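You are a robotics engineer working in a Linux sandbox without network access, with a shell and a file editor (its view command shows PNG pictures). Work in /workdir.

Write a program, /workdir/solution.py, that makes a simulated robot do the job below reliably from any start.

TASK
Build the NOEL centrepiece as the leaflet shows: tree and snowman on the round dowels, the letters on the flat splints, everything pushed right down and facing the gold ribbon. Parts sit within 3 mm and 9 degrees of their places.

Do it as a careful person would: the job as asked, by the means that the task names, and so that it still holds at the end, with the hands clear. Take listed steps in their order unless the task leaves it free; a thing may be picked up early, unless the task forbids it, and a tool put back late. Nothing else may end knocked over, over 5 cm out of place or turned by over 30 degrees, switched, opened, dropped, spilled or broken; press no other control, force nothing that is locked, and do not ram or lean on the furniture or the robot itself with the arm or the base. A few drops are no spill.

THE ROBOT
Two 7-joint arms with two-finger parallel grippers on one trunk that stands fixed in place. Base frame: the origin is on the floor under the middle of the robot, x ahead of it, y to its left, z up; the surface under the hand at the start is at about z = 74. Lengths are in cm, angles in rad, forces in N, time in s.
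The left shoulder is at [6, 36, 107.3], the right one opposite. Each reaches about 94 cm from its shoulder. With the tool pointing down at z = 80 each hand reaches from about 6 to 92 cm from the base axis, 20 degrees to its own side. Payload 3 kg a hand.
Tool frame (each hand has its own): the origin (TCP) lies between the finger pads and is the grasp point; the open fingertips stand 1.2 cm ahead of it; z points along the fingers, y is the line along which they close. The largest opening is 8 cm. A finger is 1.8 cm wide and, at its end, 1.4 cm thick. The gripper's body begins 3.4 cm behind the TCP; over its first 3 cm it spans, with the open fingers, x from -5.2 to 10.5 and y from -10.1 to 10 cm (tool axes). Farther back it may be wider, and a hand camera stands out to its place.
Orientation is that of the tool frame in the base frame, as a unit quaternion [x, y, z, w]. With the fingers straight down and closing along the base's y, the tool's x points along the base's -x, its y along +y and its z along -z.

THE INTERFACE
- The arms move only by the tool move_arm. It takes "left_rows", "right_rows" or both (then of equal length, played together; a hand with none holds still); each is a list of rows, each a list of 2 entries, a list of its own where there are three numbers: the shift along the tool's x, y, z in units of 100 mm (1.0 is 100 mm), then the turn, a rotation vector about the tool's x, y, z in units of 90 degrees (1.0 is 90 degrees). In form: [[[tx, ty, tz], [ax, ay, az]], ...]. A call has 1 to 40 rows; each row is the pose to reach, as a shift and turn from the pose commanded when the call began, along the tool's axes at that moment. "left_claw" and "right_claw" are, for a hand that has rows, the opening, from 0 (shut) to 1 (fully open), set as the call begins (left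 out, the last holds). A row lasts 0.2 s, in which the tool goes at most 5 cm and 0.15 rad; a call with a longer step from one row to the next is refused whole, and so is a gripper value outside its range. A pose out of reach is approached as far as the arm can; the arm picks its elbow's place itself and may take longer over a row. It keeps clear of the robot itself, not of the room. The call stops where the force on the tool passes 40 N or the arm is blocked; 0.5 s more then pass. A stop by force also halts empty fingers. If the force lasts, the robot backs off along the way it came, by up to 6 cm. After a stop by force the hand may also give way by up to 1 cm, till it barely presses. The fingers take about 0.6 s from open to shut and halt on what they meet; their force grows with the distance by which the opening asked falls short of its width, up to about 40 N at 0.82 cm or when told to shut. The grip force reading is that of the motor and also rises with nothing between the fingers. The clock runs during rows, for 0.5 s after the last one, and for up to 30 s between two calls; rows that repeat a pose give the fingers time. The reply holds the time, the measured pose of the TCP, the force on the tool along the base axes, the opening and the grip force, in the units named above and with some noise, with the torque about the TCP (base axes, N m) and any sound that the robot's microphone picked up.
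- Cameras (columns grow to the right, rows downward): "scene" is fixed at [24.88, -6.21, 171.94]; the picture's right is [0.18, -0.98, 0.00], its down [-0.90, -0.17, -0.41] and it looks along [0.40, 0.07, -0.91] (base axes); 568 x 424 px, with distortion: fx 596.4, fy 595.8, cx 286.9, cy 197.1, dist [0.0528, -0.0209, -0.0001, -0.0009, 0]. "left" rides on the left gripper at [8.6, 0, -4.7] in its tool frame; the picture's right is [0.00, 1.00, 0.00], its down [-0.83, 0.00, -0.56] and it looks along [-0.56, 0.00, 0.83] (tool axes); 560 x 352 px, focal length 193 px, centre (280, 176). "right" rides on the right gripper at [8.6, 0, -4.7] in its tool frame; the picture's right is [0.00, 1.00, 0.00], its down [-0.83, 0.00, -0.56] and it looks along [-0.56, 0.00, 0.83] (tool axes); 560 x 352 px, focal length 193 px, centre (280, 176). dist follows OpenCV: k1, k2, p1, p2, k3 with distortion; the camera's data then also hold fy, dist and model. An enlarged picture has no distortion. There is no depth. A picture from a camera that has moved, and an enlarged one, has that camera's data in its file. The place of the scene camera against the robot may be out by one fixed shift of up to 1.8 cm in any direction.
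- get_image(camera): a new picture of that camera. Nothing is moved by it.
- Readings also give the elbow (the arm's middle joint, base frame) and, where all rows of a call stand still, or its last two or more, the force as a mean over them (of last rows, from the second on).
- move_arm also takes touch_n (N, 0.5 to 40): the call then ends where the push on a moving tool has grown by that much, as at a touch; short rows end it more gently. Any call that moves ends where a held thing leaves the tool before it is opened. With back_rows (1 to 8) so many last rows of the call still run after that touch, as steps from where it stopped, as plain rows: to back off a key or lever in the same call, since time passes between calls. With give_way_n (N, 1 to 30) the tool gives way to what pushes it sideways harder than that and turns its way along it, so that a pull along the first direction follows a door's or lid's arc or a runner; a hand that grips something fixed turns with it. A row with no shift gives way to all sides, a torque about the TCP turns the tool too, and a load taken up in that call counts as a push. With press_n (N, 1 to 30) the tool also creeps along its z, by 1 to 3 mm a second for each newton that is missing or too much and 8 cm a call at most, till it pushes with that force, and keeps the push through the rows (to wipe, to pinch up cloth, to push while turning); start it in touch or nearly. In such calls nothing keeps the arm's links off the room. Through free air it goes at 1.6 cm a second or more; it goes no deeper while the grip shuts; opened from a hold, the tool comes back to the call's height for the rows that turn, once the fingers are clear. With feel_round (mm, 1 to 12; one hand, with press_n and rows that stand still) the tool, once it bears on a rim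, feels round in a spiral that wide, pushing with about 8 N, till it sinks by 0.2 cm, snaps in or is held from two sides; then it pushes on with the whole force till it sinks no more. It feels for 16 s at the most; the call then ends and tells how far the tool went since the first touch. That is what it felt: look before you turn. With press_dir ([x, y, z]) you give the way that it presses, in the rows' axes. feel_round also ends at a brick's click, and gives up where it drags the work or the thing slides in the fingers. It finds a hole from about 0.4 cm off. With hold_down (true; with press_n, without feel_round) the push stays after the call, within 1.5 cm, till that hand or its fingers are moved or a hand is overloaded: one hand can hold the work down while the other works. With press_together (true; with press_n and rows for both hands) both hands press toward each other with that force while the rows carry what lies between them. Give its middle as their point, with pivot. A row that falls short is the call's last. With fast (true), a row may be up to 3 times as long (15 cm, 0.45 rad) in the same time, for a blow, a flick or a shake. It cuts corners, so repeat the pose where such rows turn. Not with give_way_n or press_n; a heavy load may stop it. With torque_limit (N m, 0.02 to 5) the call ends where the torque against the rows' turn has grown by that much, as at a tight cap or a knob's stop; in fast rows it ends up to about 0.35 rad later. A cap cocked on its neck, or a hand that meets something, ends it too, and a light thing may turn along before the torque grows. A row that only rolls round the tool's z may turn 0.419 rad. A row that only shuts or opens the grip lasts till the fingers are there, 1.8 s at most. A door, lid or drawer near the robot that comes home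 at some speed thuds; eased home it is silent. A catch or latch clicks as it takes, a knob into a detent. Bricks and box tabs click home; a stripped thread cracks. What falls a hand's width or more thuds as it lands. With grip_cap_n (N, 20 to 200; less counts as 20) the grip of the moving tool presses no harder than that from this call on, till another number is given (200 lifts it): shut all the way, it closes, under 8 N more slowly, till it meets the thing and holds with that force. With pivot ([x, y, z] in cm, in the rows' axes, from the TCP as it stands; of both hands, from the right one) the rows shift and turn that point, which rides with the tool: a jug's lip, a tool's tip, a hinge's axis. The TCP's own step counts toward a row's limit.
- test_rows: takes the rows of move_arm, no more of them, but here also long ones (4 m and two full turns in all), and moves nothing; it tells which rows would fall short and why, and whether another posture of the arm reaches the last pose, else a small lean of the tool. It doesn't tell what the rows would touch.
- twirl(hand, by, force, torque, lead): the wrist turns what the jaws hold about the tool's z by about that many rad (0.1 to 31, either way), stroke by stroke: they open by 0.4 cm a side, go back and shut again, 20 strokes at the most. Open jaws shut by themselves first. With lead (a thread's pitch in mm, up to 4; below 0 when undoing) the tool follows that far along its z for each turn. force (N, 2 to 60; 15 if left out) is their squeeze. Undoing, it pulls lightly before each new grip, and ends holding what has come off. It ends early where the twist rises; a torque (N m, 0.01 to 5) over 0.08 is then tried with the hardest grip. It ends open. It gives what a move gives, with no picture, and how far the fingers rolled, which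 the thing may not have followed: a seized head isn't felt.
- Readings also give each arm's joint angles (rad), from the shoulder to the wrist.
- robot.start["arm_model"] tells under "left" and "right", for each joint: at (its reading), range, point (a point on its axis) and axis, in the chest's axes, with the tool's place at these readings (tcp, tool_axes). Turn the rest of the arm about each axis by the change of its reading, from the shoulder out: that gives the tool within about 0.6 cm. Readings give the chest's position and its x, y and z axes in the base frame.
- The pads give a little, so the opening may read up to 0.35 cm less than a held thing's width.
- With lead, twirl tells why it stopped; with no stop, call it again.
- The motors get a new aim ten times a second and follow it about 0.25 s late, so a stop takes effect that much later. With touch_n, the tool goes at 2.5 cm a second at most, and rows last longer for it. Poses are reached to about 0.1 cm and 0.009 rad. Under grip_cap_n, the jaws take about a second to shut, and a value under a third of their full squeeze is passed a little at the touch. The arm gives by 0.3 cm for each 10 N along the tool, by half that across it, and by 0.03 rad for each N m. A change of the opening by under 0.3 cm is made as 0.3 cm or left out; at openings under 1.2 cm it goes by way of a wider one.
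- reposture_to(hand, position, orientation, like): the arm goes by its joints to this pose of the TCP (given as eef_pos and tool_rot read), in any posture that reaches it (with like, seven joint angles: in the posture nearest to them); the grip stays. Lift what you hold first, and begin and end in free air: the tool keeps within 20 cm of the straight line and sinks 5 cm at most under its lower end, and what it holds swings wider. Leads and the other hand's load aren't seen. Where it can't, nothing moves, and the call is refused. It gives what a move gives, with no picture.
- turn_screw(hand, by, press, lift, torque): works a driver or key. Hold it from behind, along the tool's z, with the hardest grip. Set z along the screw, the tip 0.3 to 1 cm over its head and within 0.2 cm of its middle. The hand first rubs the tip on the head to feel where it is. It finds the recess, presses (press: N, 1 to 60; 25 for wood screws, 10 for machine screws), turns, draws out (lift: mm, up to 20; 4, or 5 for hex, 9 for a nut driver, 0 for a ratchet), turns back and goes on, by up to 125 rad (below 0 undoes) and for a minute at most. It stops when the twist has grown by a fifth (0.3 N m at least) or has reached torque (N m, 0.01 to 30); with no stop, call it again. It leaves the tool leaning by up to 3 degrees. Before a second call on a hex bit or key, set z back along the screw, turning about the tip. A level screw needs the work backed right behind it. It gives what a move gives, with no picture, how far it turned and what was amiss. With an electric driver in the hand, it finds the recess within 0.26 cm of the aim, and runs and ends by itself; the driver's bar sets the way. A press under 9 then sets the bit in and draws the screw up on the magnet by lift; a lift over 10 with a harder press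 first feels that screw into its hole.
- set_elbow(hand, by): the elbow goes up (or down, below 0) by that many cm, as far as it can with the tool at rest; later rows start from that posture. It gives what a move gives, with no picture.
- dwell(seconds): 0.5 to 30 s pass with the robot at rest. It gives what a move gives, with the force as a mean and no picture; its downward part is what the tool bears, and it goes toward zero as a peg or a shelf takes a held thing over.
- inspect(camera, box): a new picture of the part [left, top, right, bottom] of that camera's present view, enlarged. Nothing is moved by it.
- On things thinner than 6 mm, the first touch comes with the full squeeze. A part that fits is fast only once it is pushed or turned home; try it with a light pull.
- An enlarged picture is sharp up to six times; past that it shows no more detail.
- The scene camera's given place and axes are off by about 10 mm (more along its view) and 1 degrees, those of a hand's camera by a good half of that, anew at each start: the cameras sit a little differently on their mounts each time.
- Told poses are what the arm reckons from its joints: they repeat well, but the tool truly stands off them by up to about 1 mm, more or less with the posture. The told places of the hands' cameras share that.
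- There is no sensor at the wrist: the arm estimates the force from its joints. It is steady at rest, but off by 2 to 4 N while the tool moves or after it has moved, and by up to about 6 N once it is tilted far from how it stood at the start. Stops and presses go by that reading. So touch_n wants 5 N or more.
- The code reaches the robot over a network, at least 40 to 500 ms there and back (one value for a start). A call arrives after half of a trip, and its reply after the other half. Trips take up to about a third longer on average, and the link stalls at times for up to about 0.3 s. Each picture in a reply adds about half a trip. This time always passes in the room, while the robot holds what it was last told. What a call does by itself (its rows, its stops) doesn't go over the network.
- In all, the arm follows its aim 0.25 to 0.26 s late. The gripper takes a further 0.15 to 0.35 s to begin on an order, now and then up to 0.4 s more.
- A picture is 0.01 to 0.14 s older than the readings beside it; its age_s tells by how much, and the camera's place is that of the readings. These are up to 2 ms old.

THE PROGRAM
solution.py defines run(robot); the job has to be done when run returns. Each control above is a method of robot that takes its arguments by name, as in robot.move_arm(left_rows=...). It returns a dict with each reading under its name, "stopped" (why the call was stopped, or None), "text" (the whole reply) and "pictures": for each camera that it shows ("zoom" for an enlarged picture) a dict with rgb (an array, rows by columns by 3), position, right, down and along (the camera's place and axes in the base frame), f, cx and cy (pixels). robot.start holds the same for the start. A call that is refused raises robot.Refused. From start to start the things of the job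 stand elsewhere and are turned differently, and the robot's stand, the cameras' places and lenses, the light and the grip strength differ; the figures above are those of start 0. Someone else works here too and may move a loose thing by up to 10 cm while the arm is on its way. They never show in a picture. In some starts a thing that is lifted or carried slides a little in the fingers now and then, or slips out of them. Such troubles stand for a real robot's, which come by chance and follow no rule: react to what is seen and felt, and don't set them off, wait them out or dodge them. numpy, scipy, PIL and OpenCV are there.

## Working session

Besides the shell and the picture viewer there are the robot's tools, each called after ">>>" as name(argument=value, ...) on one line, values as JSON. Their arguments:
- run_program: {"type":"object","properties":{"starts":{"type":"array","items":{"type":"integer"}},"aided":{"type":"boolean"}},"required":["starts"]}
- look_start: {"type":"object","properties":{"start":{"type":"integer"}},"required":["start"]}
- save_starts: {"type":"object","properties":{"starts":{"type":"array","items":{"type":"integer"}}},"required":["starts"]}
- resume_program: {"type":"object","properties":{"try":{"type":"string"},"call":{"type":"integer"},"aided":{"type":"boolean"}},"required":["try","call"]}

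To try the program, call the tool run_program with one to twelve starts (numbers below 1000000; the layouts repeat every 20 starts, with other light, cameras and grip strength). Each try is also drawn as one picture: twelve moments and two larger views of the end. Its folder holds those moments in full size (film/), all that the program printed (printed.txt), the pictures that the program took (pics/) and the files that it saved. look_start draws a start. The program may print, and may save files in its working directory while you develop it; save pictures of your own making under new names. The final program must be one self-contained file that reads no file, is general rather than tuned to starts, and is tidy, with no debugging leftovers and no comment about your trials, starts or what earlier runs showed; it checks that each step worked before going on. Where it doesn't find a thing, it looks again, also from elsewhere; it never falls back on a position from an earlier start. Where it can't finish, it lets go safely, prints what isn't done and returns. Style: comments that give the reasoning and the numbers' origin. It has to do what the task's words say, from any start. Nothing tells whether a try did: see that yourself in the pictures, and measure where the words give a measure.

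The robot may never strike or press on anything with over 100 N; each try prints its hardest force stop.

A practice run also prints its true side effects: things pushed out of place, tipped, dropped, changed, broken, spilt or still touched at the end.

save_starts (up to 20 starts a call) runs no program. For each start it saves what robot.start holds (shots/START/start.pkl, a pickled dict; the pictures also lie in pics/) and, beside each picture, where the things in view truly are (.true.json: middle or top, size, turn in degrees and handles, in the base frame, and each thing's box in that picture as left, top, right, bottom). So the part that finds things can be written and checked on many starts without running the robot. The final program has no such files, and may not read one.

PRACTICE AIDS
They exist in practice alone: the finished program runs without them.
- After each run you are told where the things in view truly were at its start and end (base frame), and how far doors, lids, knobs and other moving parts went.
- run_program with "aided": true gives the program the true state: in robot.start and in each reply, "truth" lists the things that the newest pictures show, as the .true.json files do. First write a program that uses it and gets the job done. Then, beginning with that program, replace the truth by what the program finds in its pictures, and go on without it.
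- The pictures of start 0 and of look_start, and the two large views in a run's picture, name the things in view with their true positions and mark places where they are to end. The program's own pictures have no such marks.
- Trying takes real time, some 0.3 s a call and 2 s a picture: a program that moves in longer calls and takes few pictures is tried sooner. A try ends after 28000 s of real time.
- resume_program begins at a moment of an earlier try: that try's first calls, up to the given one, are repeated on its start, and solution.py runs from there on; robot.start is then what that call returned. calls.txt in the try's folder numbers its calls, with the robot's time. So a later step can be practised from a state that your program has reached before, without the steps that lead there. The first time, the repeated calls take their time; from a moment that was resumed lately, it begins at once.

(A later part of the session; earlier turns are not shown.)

View /workdir/m181.png

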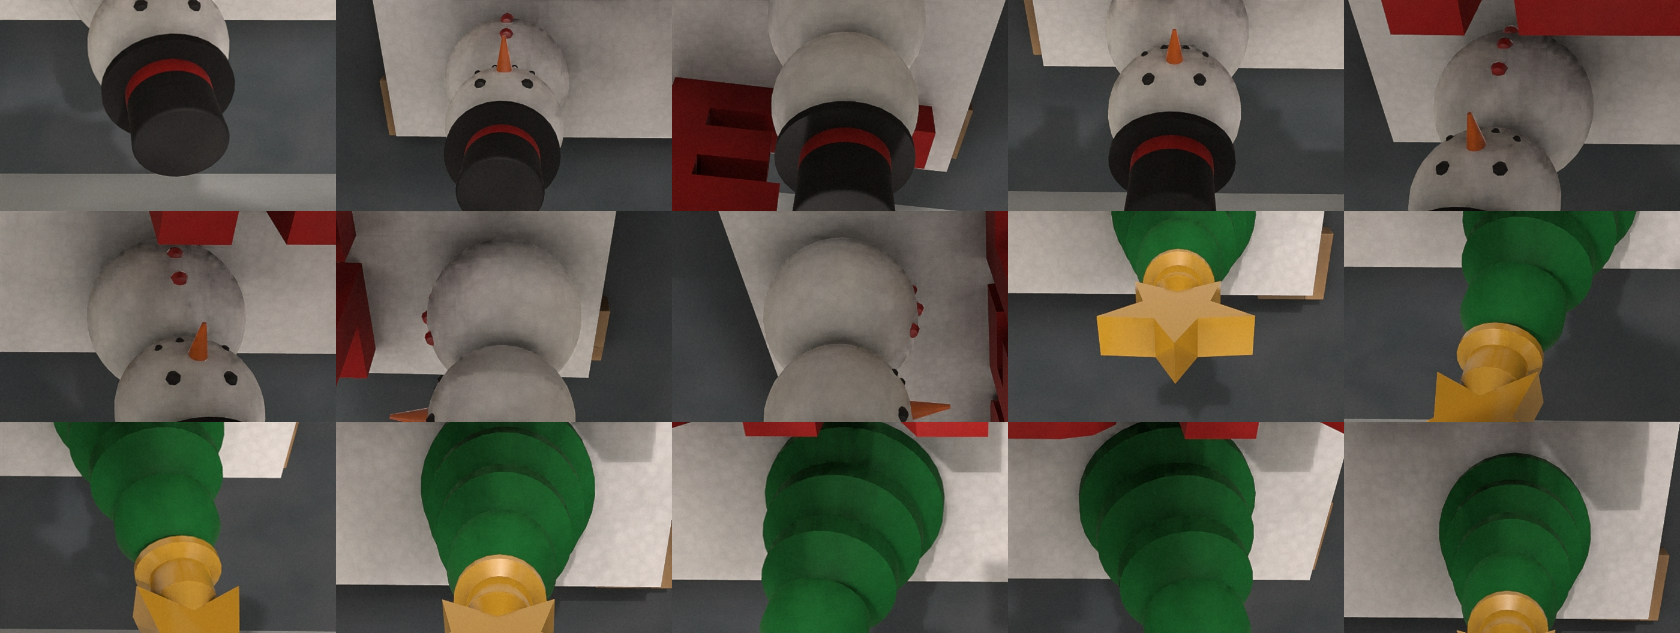

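>>> run_program(starts=[185,186,187,188,189,190,191,192])

```text
start 185: the program ran to its end; ended at 1838 s after 1664 calls; force stops 0; side effects: none; picture: runs/071_start185/film.png
truly, at the start (base frame, cm): round bamboo dowel middle [54.1, 28.9, 80.4], turned -90.0 degrees; round bamboo dowel middle [54.1, 25.0, 80.4], turned -90.0 degrees; flat bamboo splint middle [34.3, 31.8, 76.5], turned -90.0 degrees; flat bamboo splint middle [34.3, 26.6, 76.5], turned -90.0 degrees; flat bamboo splint middle [34.3, 24.0, 76.5], turned -90.0 degrees; largest green tree tier middle [45.8, 19.0, 75.9], turned -90.0 degrees; large green tree tier middle [55.8, 39.1, 75.6], turned -83.0 degrees; small green tree tier middle [36.5, 38.5, 75.8], turned -12.0 degrees; smallest green tree tier middle [37.5, 20.4, 75.9], turned 83.0 degrees; gold tree star middle [54.2, 17.0, 77.1], turned -90.0 degrees; snowman body middle [54.0, -11.1, 77.1], turned 20.0 degrees; snowman head middle [53.9, -35.3, 76.6], turned 39.0 degrees; black snowman hat middle [45.7, -35.3, 75.9], turned -113.0 degrees; red letter n middle [44.8, -29.4, 78.0], turned -90.0 degrees; red letter o middle [36.3, -20.4, 78.0], turned -90.0 degrees; red letter e middle [39.8, -35.9, 78.0], turned -83.0 degrees
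truly, at the end (base frame, cm): largest green tree tier middle [43.4, 7.1, 78.7], turned -108.0 degrees; large green tree tier middle [43.4, 7.1, 80.7], turned -97.0 degrees; small green tree tier middle [43.4, 7.1, 82.7], turned -163.0 degrees; smallest green tree tier middle [43.4, 7.1, 84.7], turned 80.0 degrees; gold tree star middle [43.4, 7.1, 87.9], turned -91.0 degrees; snowman body middle [43.5, -7.2, 79.9], turned -90.0 degrees; snowman head middle [42.9, -7.2, 83.9], turned -90.0 degrees; black snowman hat middle [43.5, -7.2, 86.7], turned 117.0 degrees; red letter n middle [37.2, 8.8, 80.8], turned -91.0 degrees; red letter o middle [37.3, 2.5, 80.8], turned -91.0 degrees; red letter e middle [37.2, -3.4, 80.8], turned -90.0 degrees; red letter l middle [37.3, -9.2, 80.8], turned -90.0 degrees
the E's splint: stopped in row 12 (left hand): the held thing left the tool; the commanded pose is now the measured one
the N: stopped in row 1 (right hand): the held thing left the tool; the commanded pose is now the measured one
The centrepiece is built.

start 186: the program ran to its end; ended at 2019 s after 1452 calls; force stops 0; side effects: none; picture: runs/071_start186/film.png
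truly, at the start (base frame, cm): round bamboo dowel middle [59.1, 18.9, 80.4], turned -90.0 degrees; round bamboo dowel middle [59.1, 15.0, 80.4], turned -90.0 degrees; largest green tree tier middle [50.8, 9.0, 75.9], turned -90.0 degrees; large green tree tier middle [46.0, 18.2, 75.9], turned -90.0 degrees; small green tree tier middle [34.9, 22.7, 75.9], turned -46.0 degrees; smallest green tree tier middle [45.3, 12.4, 75.9], turned 108.0 degrees; gold tree star middle [59.2, 7.0, 77.1], turned -90.0 degrees; snowman body middle [59.2, -26.5, 77.1], turned -90.0 degrees; snowman head middle [46.8, -36.8, 76.6], turned 67.0 degrees; black snowman hat middle [62.1, -35.4, 75.9], turned -19.0 degrees; red letter n middle [53.0, -41.4, 78.0], turned 78.0 degrees; red letter o middle [43.6, -29.0, 78.0], turned 34.0 degrees; red letter e middle [35.7, -38.6, 78.0], turned 90.0 degrees; red letter l middle [51.8, -30.2, 78.0], turned 177.0 degrees; white foam plinth middle [45.8, -10.0, 76.3], turned -90.0 degrees; centrepiece leaflet middle [78.9, -11.3, 87.3], turned -100.0 degrees
truly, at the end (base frame, cm): flat bamboo splint middle [42.2, -19.2, 77.2], turned 90.0 degrees; largest green tree tier middle [48.4, -2.9, 78.7], turned -114.0 degrees; large green tree tier middle [48.4, -2.9, 80.7], turned -134.0 degrees; small green tree tier middle [48.3, -2.9, 82.7], turned -103.0 degrees; smallest green tree tier middle [48.3, -2.9, 84.7], turned 90.0 degrees; gold tree star middle [48.3, -2.9, 87.9], turned -90.0 degrees; snowman body middle [48.4, -17.2, 79.9], turned -90.0 degrees; snowman head middle [47.8, -17.2, 83.9], turned -90.0 degrees; black snowman hat middle [48.4, -17.2, 86.7], turned -108.0 degrees; red letter n middle [42.2, -1.2, 80.8], turned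 -90.0 degrees; red letter o middle [42.2, -7.5, 80.8], turned 90.0 degrees; red letter e middle [42.2, -13.5, 80.8], turned -90.0 degrees; red letter l middle [42.2, -19.1, 80.8], turned -90.0 degrees
The centrepiece is built.

start 187: the program ran to its end; ended at 2340 s after 1570 calls; force stops 0; side effects: none; picture: runs/071_start187/film.png
truly, at the start (base frame, cm): round bamboo dowel middle [54.1, 23.9, 80.4], turned -90.0 degrees; round bamboo dowel middle [54.1, 20.0, 80.4], turned -90.0 degrees; flat bamboo splint middle [34.3, 26.8, 76.5], turned -90.0 degrees; flat bamboo splint middle [34.3, 24.2, 76.5], turned -90.0 degrees; flat bamboo splint middle [34.3, 21.6, 76.5], turned -90.0 degrees; flat bamboo splint middle [34.3, 19.0, 76.5], turned -90.0 degrees; largest green tree tier middle [45.8, 14.0, 75.9], turned -90.0 degrees; large green tree tier middle [41.7, 25.4, 75.9], turned 173.0 degrees; small green tree tier middle [32.7, 34.2, 75.5], turned -129.0 degrees; smallest green tree tier middle [37.6, 16.3, 75.9], turned 170.0 degrees; gold tree star middle [54.2, 12.0, 77.1], turned -90.0 degrees; snowman body middle [66.1, -31.5, 76.2], turned -68.0 degrees; snowman head middle [53.7, -29.5, 76.6], turned -90.0 degrees; black snowman hat middle [35.1, -33.6, 75.9], turned -22.0 degrees; red letter n middle [47.4, -38.6, 78.0], turned 26.0 degrees; red letter o middle [36.3, -25.3, 78.0], turned -90.0 degrees
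truly, at the end (base frame, cm): flat bamboo splint middle [37.2, -14.1, 77.2], turned 90.0 degrees; largest green tree tier middle [43.3, 2.2, 78.7], turned -105.0 degrees; large green tree tier middle [43.3, 2.2, 80.7], turned 126.0 degrees; small green tree tier middle [43.3, 2.2, 82.7], turned 163.0 degrees; smallest green tree tier middle [43.3, 2.2, 84.7], turned 118.0 degrees; gold tree star middle [43.3, 2.2, 87.9], turned -91.0 degrees; snowman body middle [43.4, -12.2, 79.9], turned -90.0 degrees; snowman head middle [42.8, -12.2, 83.9], turned -90.0 degrees; black snowman hat middle [43.4, -12.2, 86.7], turned -16.0 degrees; red letter n middle [37.1, 3.8, 80.8], turned -90.0 degrees; red letter o middle [37.2, -2.4, 80.8], turned -90.0 degrees; red letter e middle [37.2, -8.5, 80.8], turned -90.0 degrees; red letter l middle [37.2, -14.2, 80.8], turned -90.0 degrees
the large tier: the fingers have no room
the body: it is not in the hand
The centrepiece is built.

start 188: the program ran to its end; ended at 1730 s after 1461 calls; force stops 0; side effects: none; picture: runs/071_start188/film.png
truly, at the start (base frame, cm): round bamboo dowel middle [64.1, 33.9, 80.4], turned -90.0 degrees; round bamboo dowel middle [64.1, 30.0, 80.4], turned -90.0 degrees; flat bamboo splint middle [44.3, 36.8, 76.5], turned -90.0 degrees; flat bamboo splint middle [44.3, 34.2, 76.5], turned -90.0 degrees; flat bamboo splint middle [44.3, 31.6, 76.5], turned -90.0 degrees; flat bamboo splint middle [44.3, 29.0, 76.5], turned -90.0 degrees; largest green tree tier middle [55.8, 24.0, 75.9], turned -90.0 degrees; large green tree tier middle [37.6, 37.6, 75.6], turned -125.0 degrees; small green tree tier middle [50.5, 37.4, 75.9], turned -5.0 degrees; smallest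 green tree tier middle [48.7, 28.5, 75.9], turned -139.0 degrees; gold tree star middle [63.8, 0.1, 77.1], turned -12.0 degrees; snowman body middle [62.9, -11.2, 77.1], turned -11.0 degrees; snowman head middle [68.8, -24.8, 76.6], turned 114.0 degrees; black snowman hat middle [47.2, -30.6, 75.9], turned 18.0 degrees; red letter n middle [61.0, -30.3, 78.0], turned 162.0 degrees; red letter o middle [46.3, -15.4, 78.0], turned -90.0 degrees
truly, at the end (base frame, cm): flat bamboo splint middle [47.2, -4.2, 77.2], turned 90.0 degrees; largest green tree tier middle [53.4, 12.1, 78.7], turned -132.0 degrees; large green tree tier middle [53.4, 12.1, 80.7], turned 71.0 degrees; small green tree tier middle [53.4, 12.1, 82.7], turned -30.0 degrees; smallest green tree tier middle [53.4, 12.1, 84.7], turned -105.0 degrees; gold tree star middle [53.4, 12.1, 87.9], turned -90.0 degrees; snowman body middle [53.4, -2.3, 79.9], turned -90.0 degrees; snowman head middle [52.8, -2.3, 83.9], turned -90.0 degrees; black snowman hat middle [53.4, -2.3, 86.7], turned 56.0 degrees; red letter n middle [47.3, 13.7, 80.8], turned -90.0 degrees; red letter o middle [47.3, 7.5, 80.8], turned -91.0 degrees; red letter e middle [47.2, 1.5, 80.8], turned -90.0 degrees; red letter l middle [47.2, -4.2, 80.8], turned -90.0 degrees
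The centrepiece is built.

start 189: the program ran to its end; ended at 1989 s after 1582 calls; force stops 0; side effects: none; picture: runs/071_start189/film.png
truly, at the start (base frame, cm): round bamboo dowel middle [59.1, 18.9, 80.4], turned -90.0 degrees; round bamboo dowel middle [59.3, 15.1, 80.4], turned -90.0 degrees; largest green tree tier middle [50.8, 9.0, 75.9], turned -90.0 degrees; large green tree tier middle [33.2, 23.6, 75.7], turned 72.0 degrees; small green tree tier middle [33.3, 2.4, 75.8], turned 25.0 degrees; smallest green tree tier middle [42.8, 8.8, 75.9], turned -90.0 degrees; gold tree star middle [59.2, 7.0, 77.1], turned -90.0 degrees; snowman body middle [60.1, -20.2, 77.1], turned 91.0 degrees; snowman head middle [63.7, -40.7, 76.6], turned 2.0 degrees; black snowman hat middle [43.3, -38.2, 75.9], turned 43.0 degrees; red letter n middle [51.1, -35.1, 78.0], turned -178.0 degrees; red letter o middle [37.4, -30.9, 78.0], turned 178.0 degrees; red letter e middle [36.1, -41.3, 78.0], turned -66.0 degrees; red letter l middle [49.8, -30.2, 78.0], turned -90.0 degrees; white foam plinth middle [45.8, -10.0, 76.3], turned -90.0 degrees; centrepiece work board middle [48.8, -10.0, 75.6], turned -90.0 degrees
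truly, at the end (base frame, cm): largest green tree tier middle [48.4, -2.7, 78.7], turned -111.0 degrees; large green tree tier middle [48.4, -2.7, 80.7], turned -78.0 degrees; small green tree tier middle [48.4, -2.7, 82.7], turned -128.0 degrees; smallest green tree tier middle [48.4, -2.7, 84.7], turned -91.0 degrees; gold tree star middle [48.4, -2.7, 87.9], turned -91.0 degrees; snowman body middle [48.4, -17.1, 79.9], turned -90.0 degrees; snowman head middle [47.8, -17.1, 83.9], turned -93.0 degrees; black snowman hat middle [48.4, -17.1, 86.7], turned -138.0 degrees; red letter n middle [42.2, -1.1, 80.8], turned -90.0 degrees; red letter o middle [42.3, -7.4, 80.8], turned 90.0 degrees; red letter e middle [42.3, -13.4, 80.8], turned -90.0 degrees; red letter l middle [42.2, -19.0, 80.8], turned -90.0 degrees
the hat: it has moved
the E: it is not in the hand
The centrepiece is built.

start 190: the program ran to its end; ended at 1806 s after 1516 calls; force stops 0; side effects: none; picture: runs/071_start190/film.png
truly, at the start (base frame, cm): round bamboo dowel middle [64.1, 33.9, 80.4], turned -90.0 degrees; round bamboo dowel middle [64.3, 30.1, 80.4], turned -90.0 degrees; flat bamboo splint middle [44.3, 36.8, 76.5], turned -90.0 degrees; flat bamboo splint middle [44.3, 34.2, 76.5], turned -90.0 degrees; flat bamboo splint middle [44.3, 31.6, 76.5], turned -90.0 degrees; flat bamboo splint middle [44.3, 29.0, 76.5], turned -90.0 degrees; largest green tree tier middle [55.8, 24.0, 75.9], turned -90.0 degrees; large green tree tier middle [40.2, 31.9, 75.9], turned 99.0 degrees; small green tree tier middle [41.0, 10.5, 75.9], turned -95.0 degrees; smallest green tree tier middle [48.7, 28.8, 75.9], turned -75.0 degrees; gold tree star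 middle [71.2, 27.4, 76.2], turned 59.0 degrees; snowman body middle [75.4, -25.0, 76.2], turned 8.0 degrees; snowman head middle [63.6, -19.5, 76.6], turned -90.0 degrees; black snowman hat middle [61.3, -27.9, 75.9], turned 154.0 degrees; red letter n middle [53.3, -24.5, 78.0], turned 94.0 degrees; red letter o middle [46.3, -15.4, 78.0], turned -90.0 degrees
truly, at the end (base frame, cm): flat bamboo splint middle [47.3, -4.1, 77.2], turned 90.0 degrees; largest green tree tier middle [53.4, 12.2, 78.7], turned -125.0 degrees; large green tree tier middle [53.4, 12.2, 80.7], turned 17.0 degrees; small green tree tier middle [53.4, 12.2, 82.7], turned -157.0 degrees; smallest green tree tier middle [53.4, 12.2, 84.7], turned -138.0 degrees; gold tree star middle [53.4, 12.2, 87.9], turned -90.0 degrees; snowman body middle [53.5, -2.2, 79.9], turned -90.0 degrees; snowman head middle [52.9, -2.2, 83.9], turned -90.0 degrees; black snowman hat middle [53.4, -2.2, 86.7], turned -152.0 degrees; red letter n middle [47.3, 13.9, 80.8], turned -90.0 degrees; red letter o middle [47.3, 7.5, 80.8], turned -90.0 degrees; red letter e middle [47.3, 1.6, 80.8], turned -90.0 degrees; red letter l middle [47.3, -4.1, 80.8], turned -90.0 degrees
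the body: it is turned
the head: it is turned
The centrepiece is built.

start 191: the program ran to its end; ended at 1762 s after 1469 calls; force stops 0; side effects: none; picture: runs/071_start191/film.png
truly, at the start (base frame, cm): round bamboo dowel middle [59.1, 28.9, 80.4], turned -90.0 degrees; round bamboo dowel middle [59.3, 25.1, 80.4], turned -90.0 degrees; flat bamboo splint middle [39.3, 31.8, 76.5], turned -90.0 degrees; flat bamboo splint middle [39.3, 29.2, 76.5], turned -90.0 degrees; flat bamboo splint middle [39.3, 26.6, 76.5], turned -90.0 degrees; flat bamboo splint middle [39.3, 24.0, 76.5], turned -90.0 degrees; largest green tree tier middle [50.8, 19.0, 75.9], turned -90.0 degrees; large green tree tier middle [34.9, 16.2, 75.9], turned 63.0 degrees; small green tree tier middle [62.8, 33.5, 75.9], turned -44.0 degrees; smallest green tree tier middle [47.0, 24.6, 75.9], turned 89.0 degrees; gold tree star middle [59.2, 17.0, 77.1], turned -90.0 degrees; snowman body middle [57.9, -12.0, 77.1], turned 65.0 degrees; snowman head middle [59.4, -25.1, 76.6], turned -146.0 degrees; black snowman hat middle [60.7, -31.1, 75.9], turned -90.0 degrees; red letter n middle [49.8, -29.4, 78.0], turned -90.0 degrees; red letter o middle [45.2, -21.0, 78.0], turned -26.0 degrees
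truly, at the end (base frame, cm): flat bamboo splint middle [42.3, -9.1, 77.2], turned 90.0 degrees; largest green tree tier middle [48.4, 7.2, 78.7], turned -105.0 degrees; large green tree tier middle [48.4, 7.2, 80.7], turned 73.0 degrees; small green tree tier middle [48.4, 7.2, 82.7], turned -43.0 degrees; smallest green tree tier middle [48.4, 7.2, 84.7], turned 137.0 degrees; gold tree star middle [48.4, 7.2, 87.9], turned -88.0 degrees; snowman body middle [48.4, -7.2, 79.9], turned -90.0 degrees; snowman head middle [47.9, -7.2, 83.9], turned -90.0 degrees; black snowman hat middle [48.4, -7.2, 86.7], turned -60.0 degrees; red letter n middle [42.3, 8.8, 80.8], turned -90.0 degrees; red letter o middle [42.3, 2.6, 80.8], turned 90.0 degrees; red letter e middle [42.3, -3.4, 80.8], turned -90.0 degrees; red letter l middle [42.3, -9.1, 80.8], turned -90.0 degrees
The centrepiece is built.

start 192: the program ran to its end; ended at 1733 s after 1506 calls; force stops 1, the hardest at 40 N; side effects: none; picture: runs/071_start192/film.png
truly, at the start (base frame, cm): round bamboo dowel middle [64.1, 33.9, 80.4], turned -90.0 degrees; round bamboo dowel middle [64.1, 30.0, 80.4], turned -90.0 degrees; flat bamboo splint middle [44.3, 36.8, 76.5], turned -90.0 degrees; flat bamboo splint middle [44.3, 34.2, 76.5], turned -90.0 degrees; flat bamboo splint middle [44.3, 31.6, 76.5], turned -90.0 degrees; flat bamboo splint middle [44.3, 29.0, 76.5], turned -90.0 degrees; largest green tree tier middle [55.8, 24.0, 75.9], turned -90.0 degrees; large green tree tier middle [50.0, 30.6, 75.9], turned 171.0 degrees; small green tree tier middle [64.1, 41.1, 75.9], turned 153.0 degrees; smallest green tree tier middle [47.8, 23.8, 75.9], turned -90.0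 degrees; gold tree star middle [64.2, 22.0, 77.1], turned -90.0 degrees; snowman body middle [62.3, -8.5, 77.1], turned 4.0 degrees; snowman head middle [51.0, -30.8, 76.6], turned -79.0 degrees; black snowman hat middle [67.6, -27.3, 75.9], turned -20.0 degrees; red letter n middle [53.4, -22.8, 78.0], turned 71.0 degrees; red letter o middle [43.1, -15.9, 78.0], turned 149.0 degrees
truly, at the end (base frame, cm): largest green tree tier middle [53.4, 12.1, 78.7], turned -106.0 degrees; large green tree tier middle [53.4, 12.1, 80.7], turned 105.0 degrees; small green tree tier middle [53.4, 12.1, 82.7], turned 128.0 degrees; smallest green tree tier middle [53.4, 12.1, 84.7], turned -117.0 degrees; gold tree star middle [53.4, 12.1, 87.9], turned -90.0 degrees; snowman body middle [53.4, -2.3, 79.9], turned -90.0 degrees; snowman head middle [52.9, -2.3, 83.9], turned -90.0 degrees; black snowman hat middle [53.5, -2.3, 86.7], turned 13.0 degrees; red letter n middle [47.2, 13.8, 80.8], turned -90.0 degrees; red letter o middle [47.2, 7.5, 80.8], turned -90.0 degrees; red letter e middle [47.3, 1.5, 80.8], turned -90.0 degrees; red letter l middle [47.2, -4.2, 80.8], turned -90.0 degrees
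The centrepiece is built.
```

```bash
cd /workdir; for d in runs/07[01]_start*; do cmp -s $d/solution.py solution.py || echo "differs $d"; done; grep -i -n "force\|stop" runs/071_start192/calls.txt | head; head -3 runs/071_start192/calls.txt; python -m pyflakes solution.py 2>&1 | head; grep -n "open(\|pickle\|os\.\|sleep" solution.py; awk 'length>120' solution.py | wc -l; cat runs/07[01]_start*/printed.txt | grep -c "not in the hand\|left the tool"; grep -l "not in the hand\|left the tool" runs/07[01]_start*/printed.txt | wc -l
```

```text
1 2.6 s move_arm
2 5.2 s move_arm
3 5.4 s get_image
python3.13: No module named pyflakes
0
7
6
```

View /workdir/runs/071_start192/film.png

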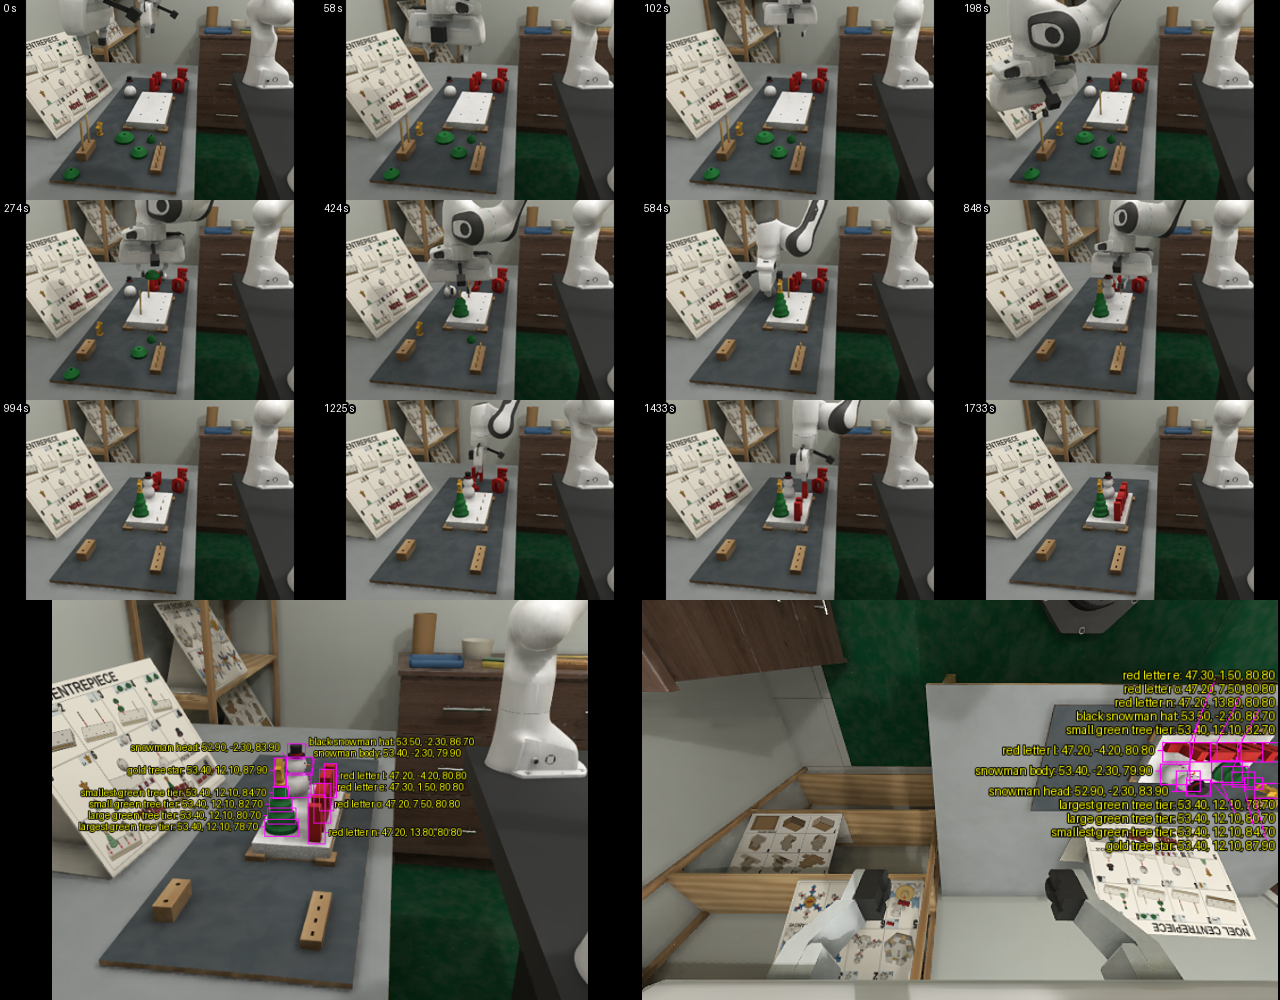

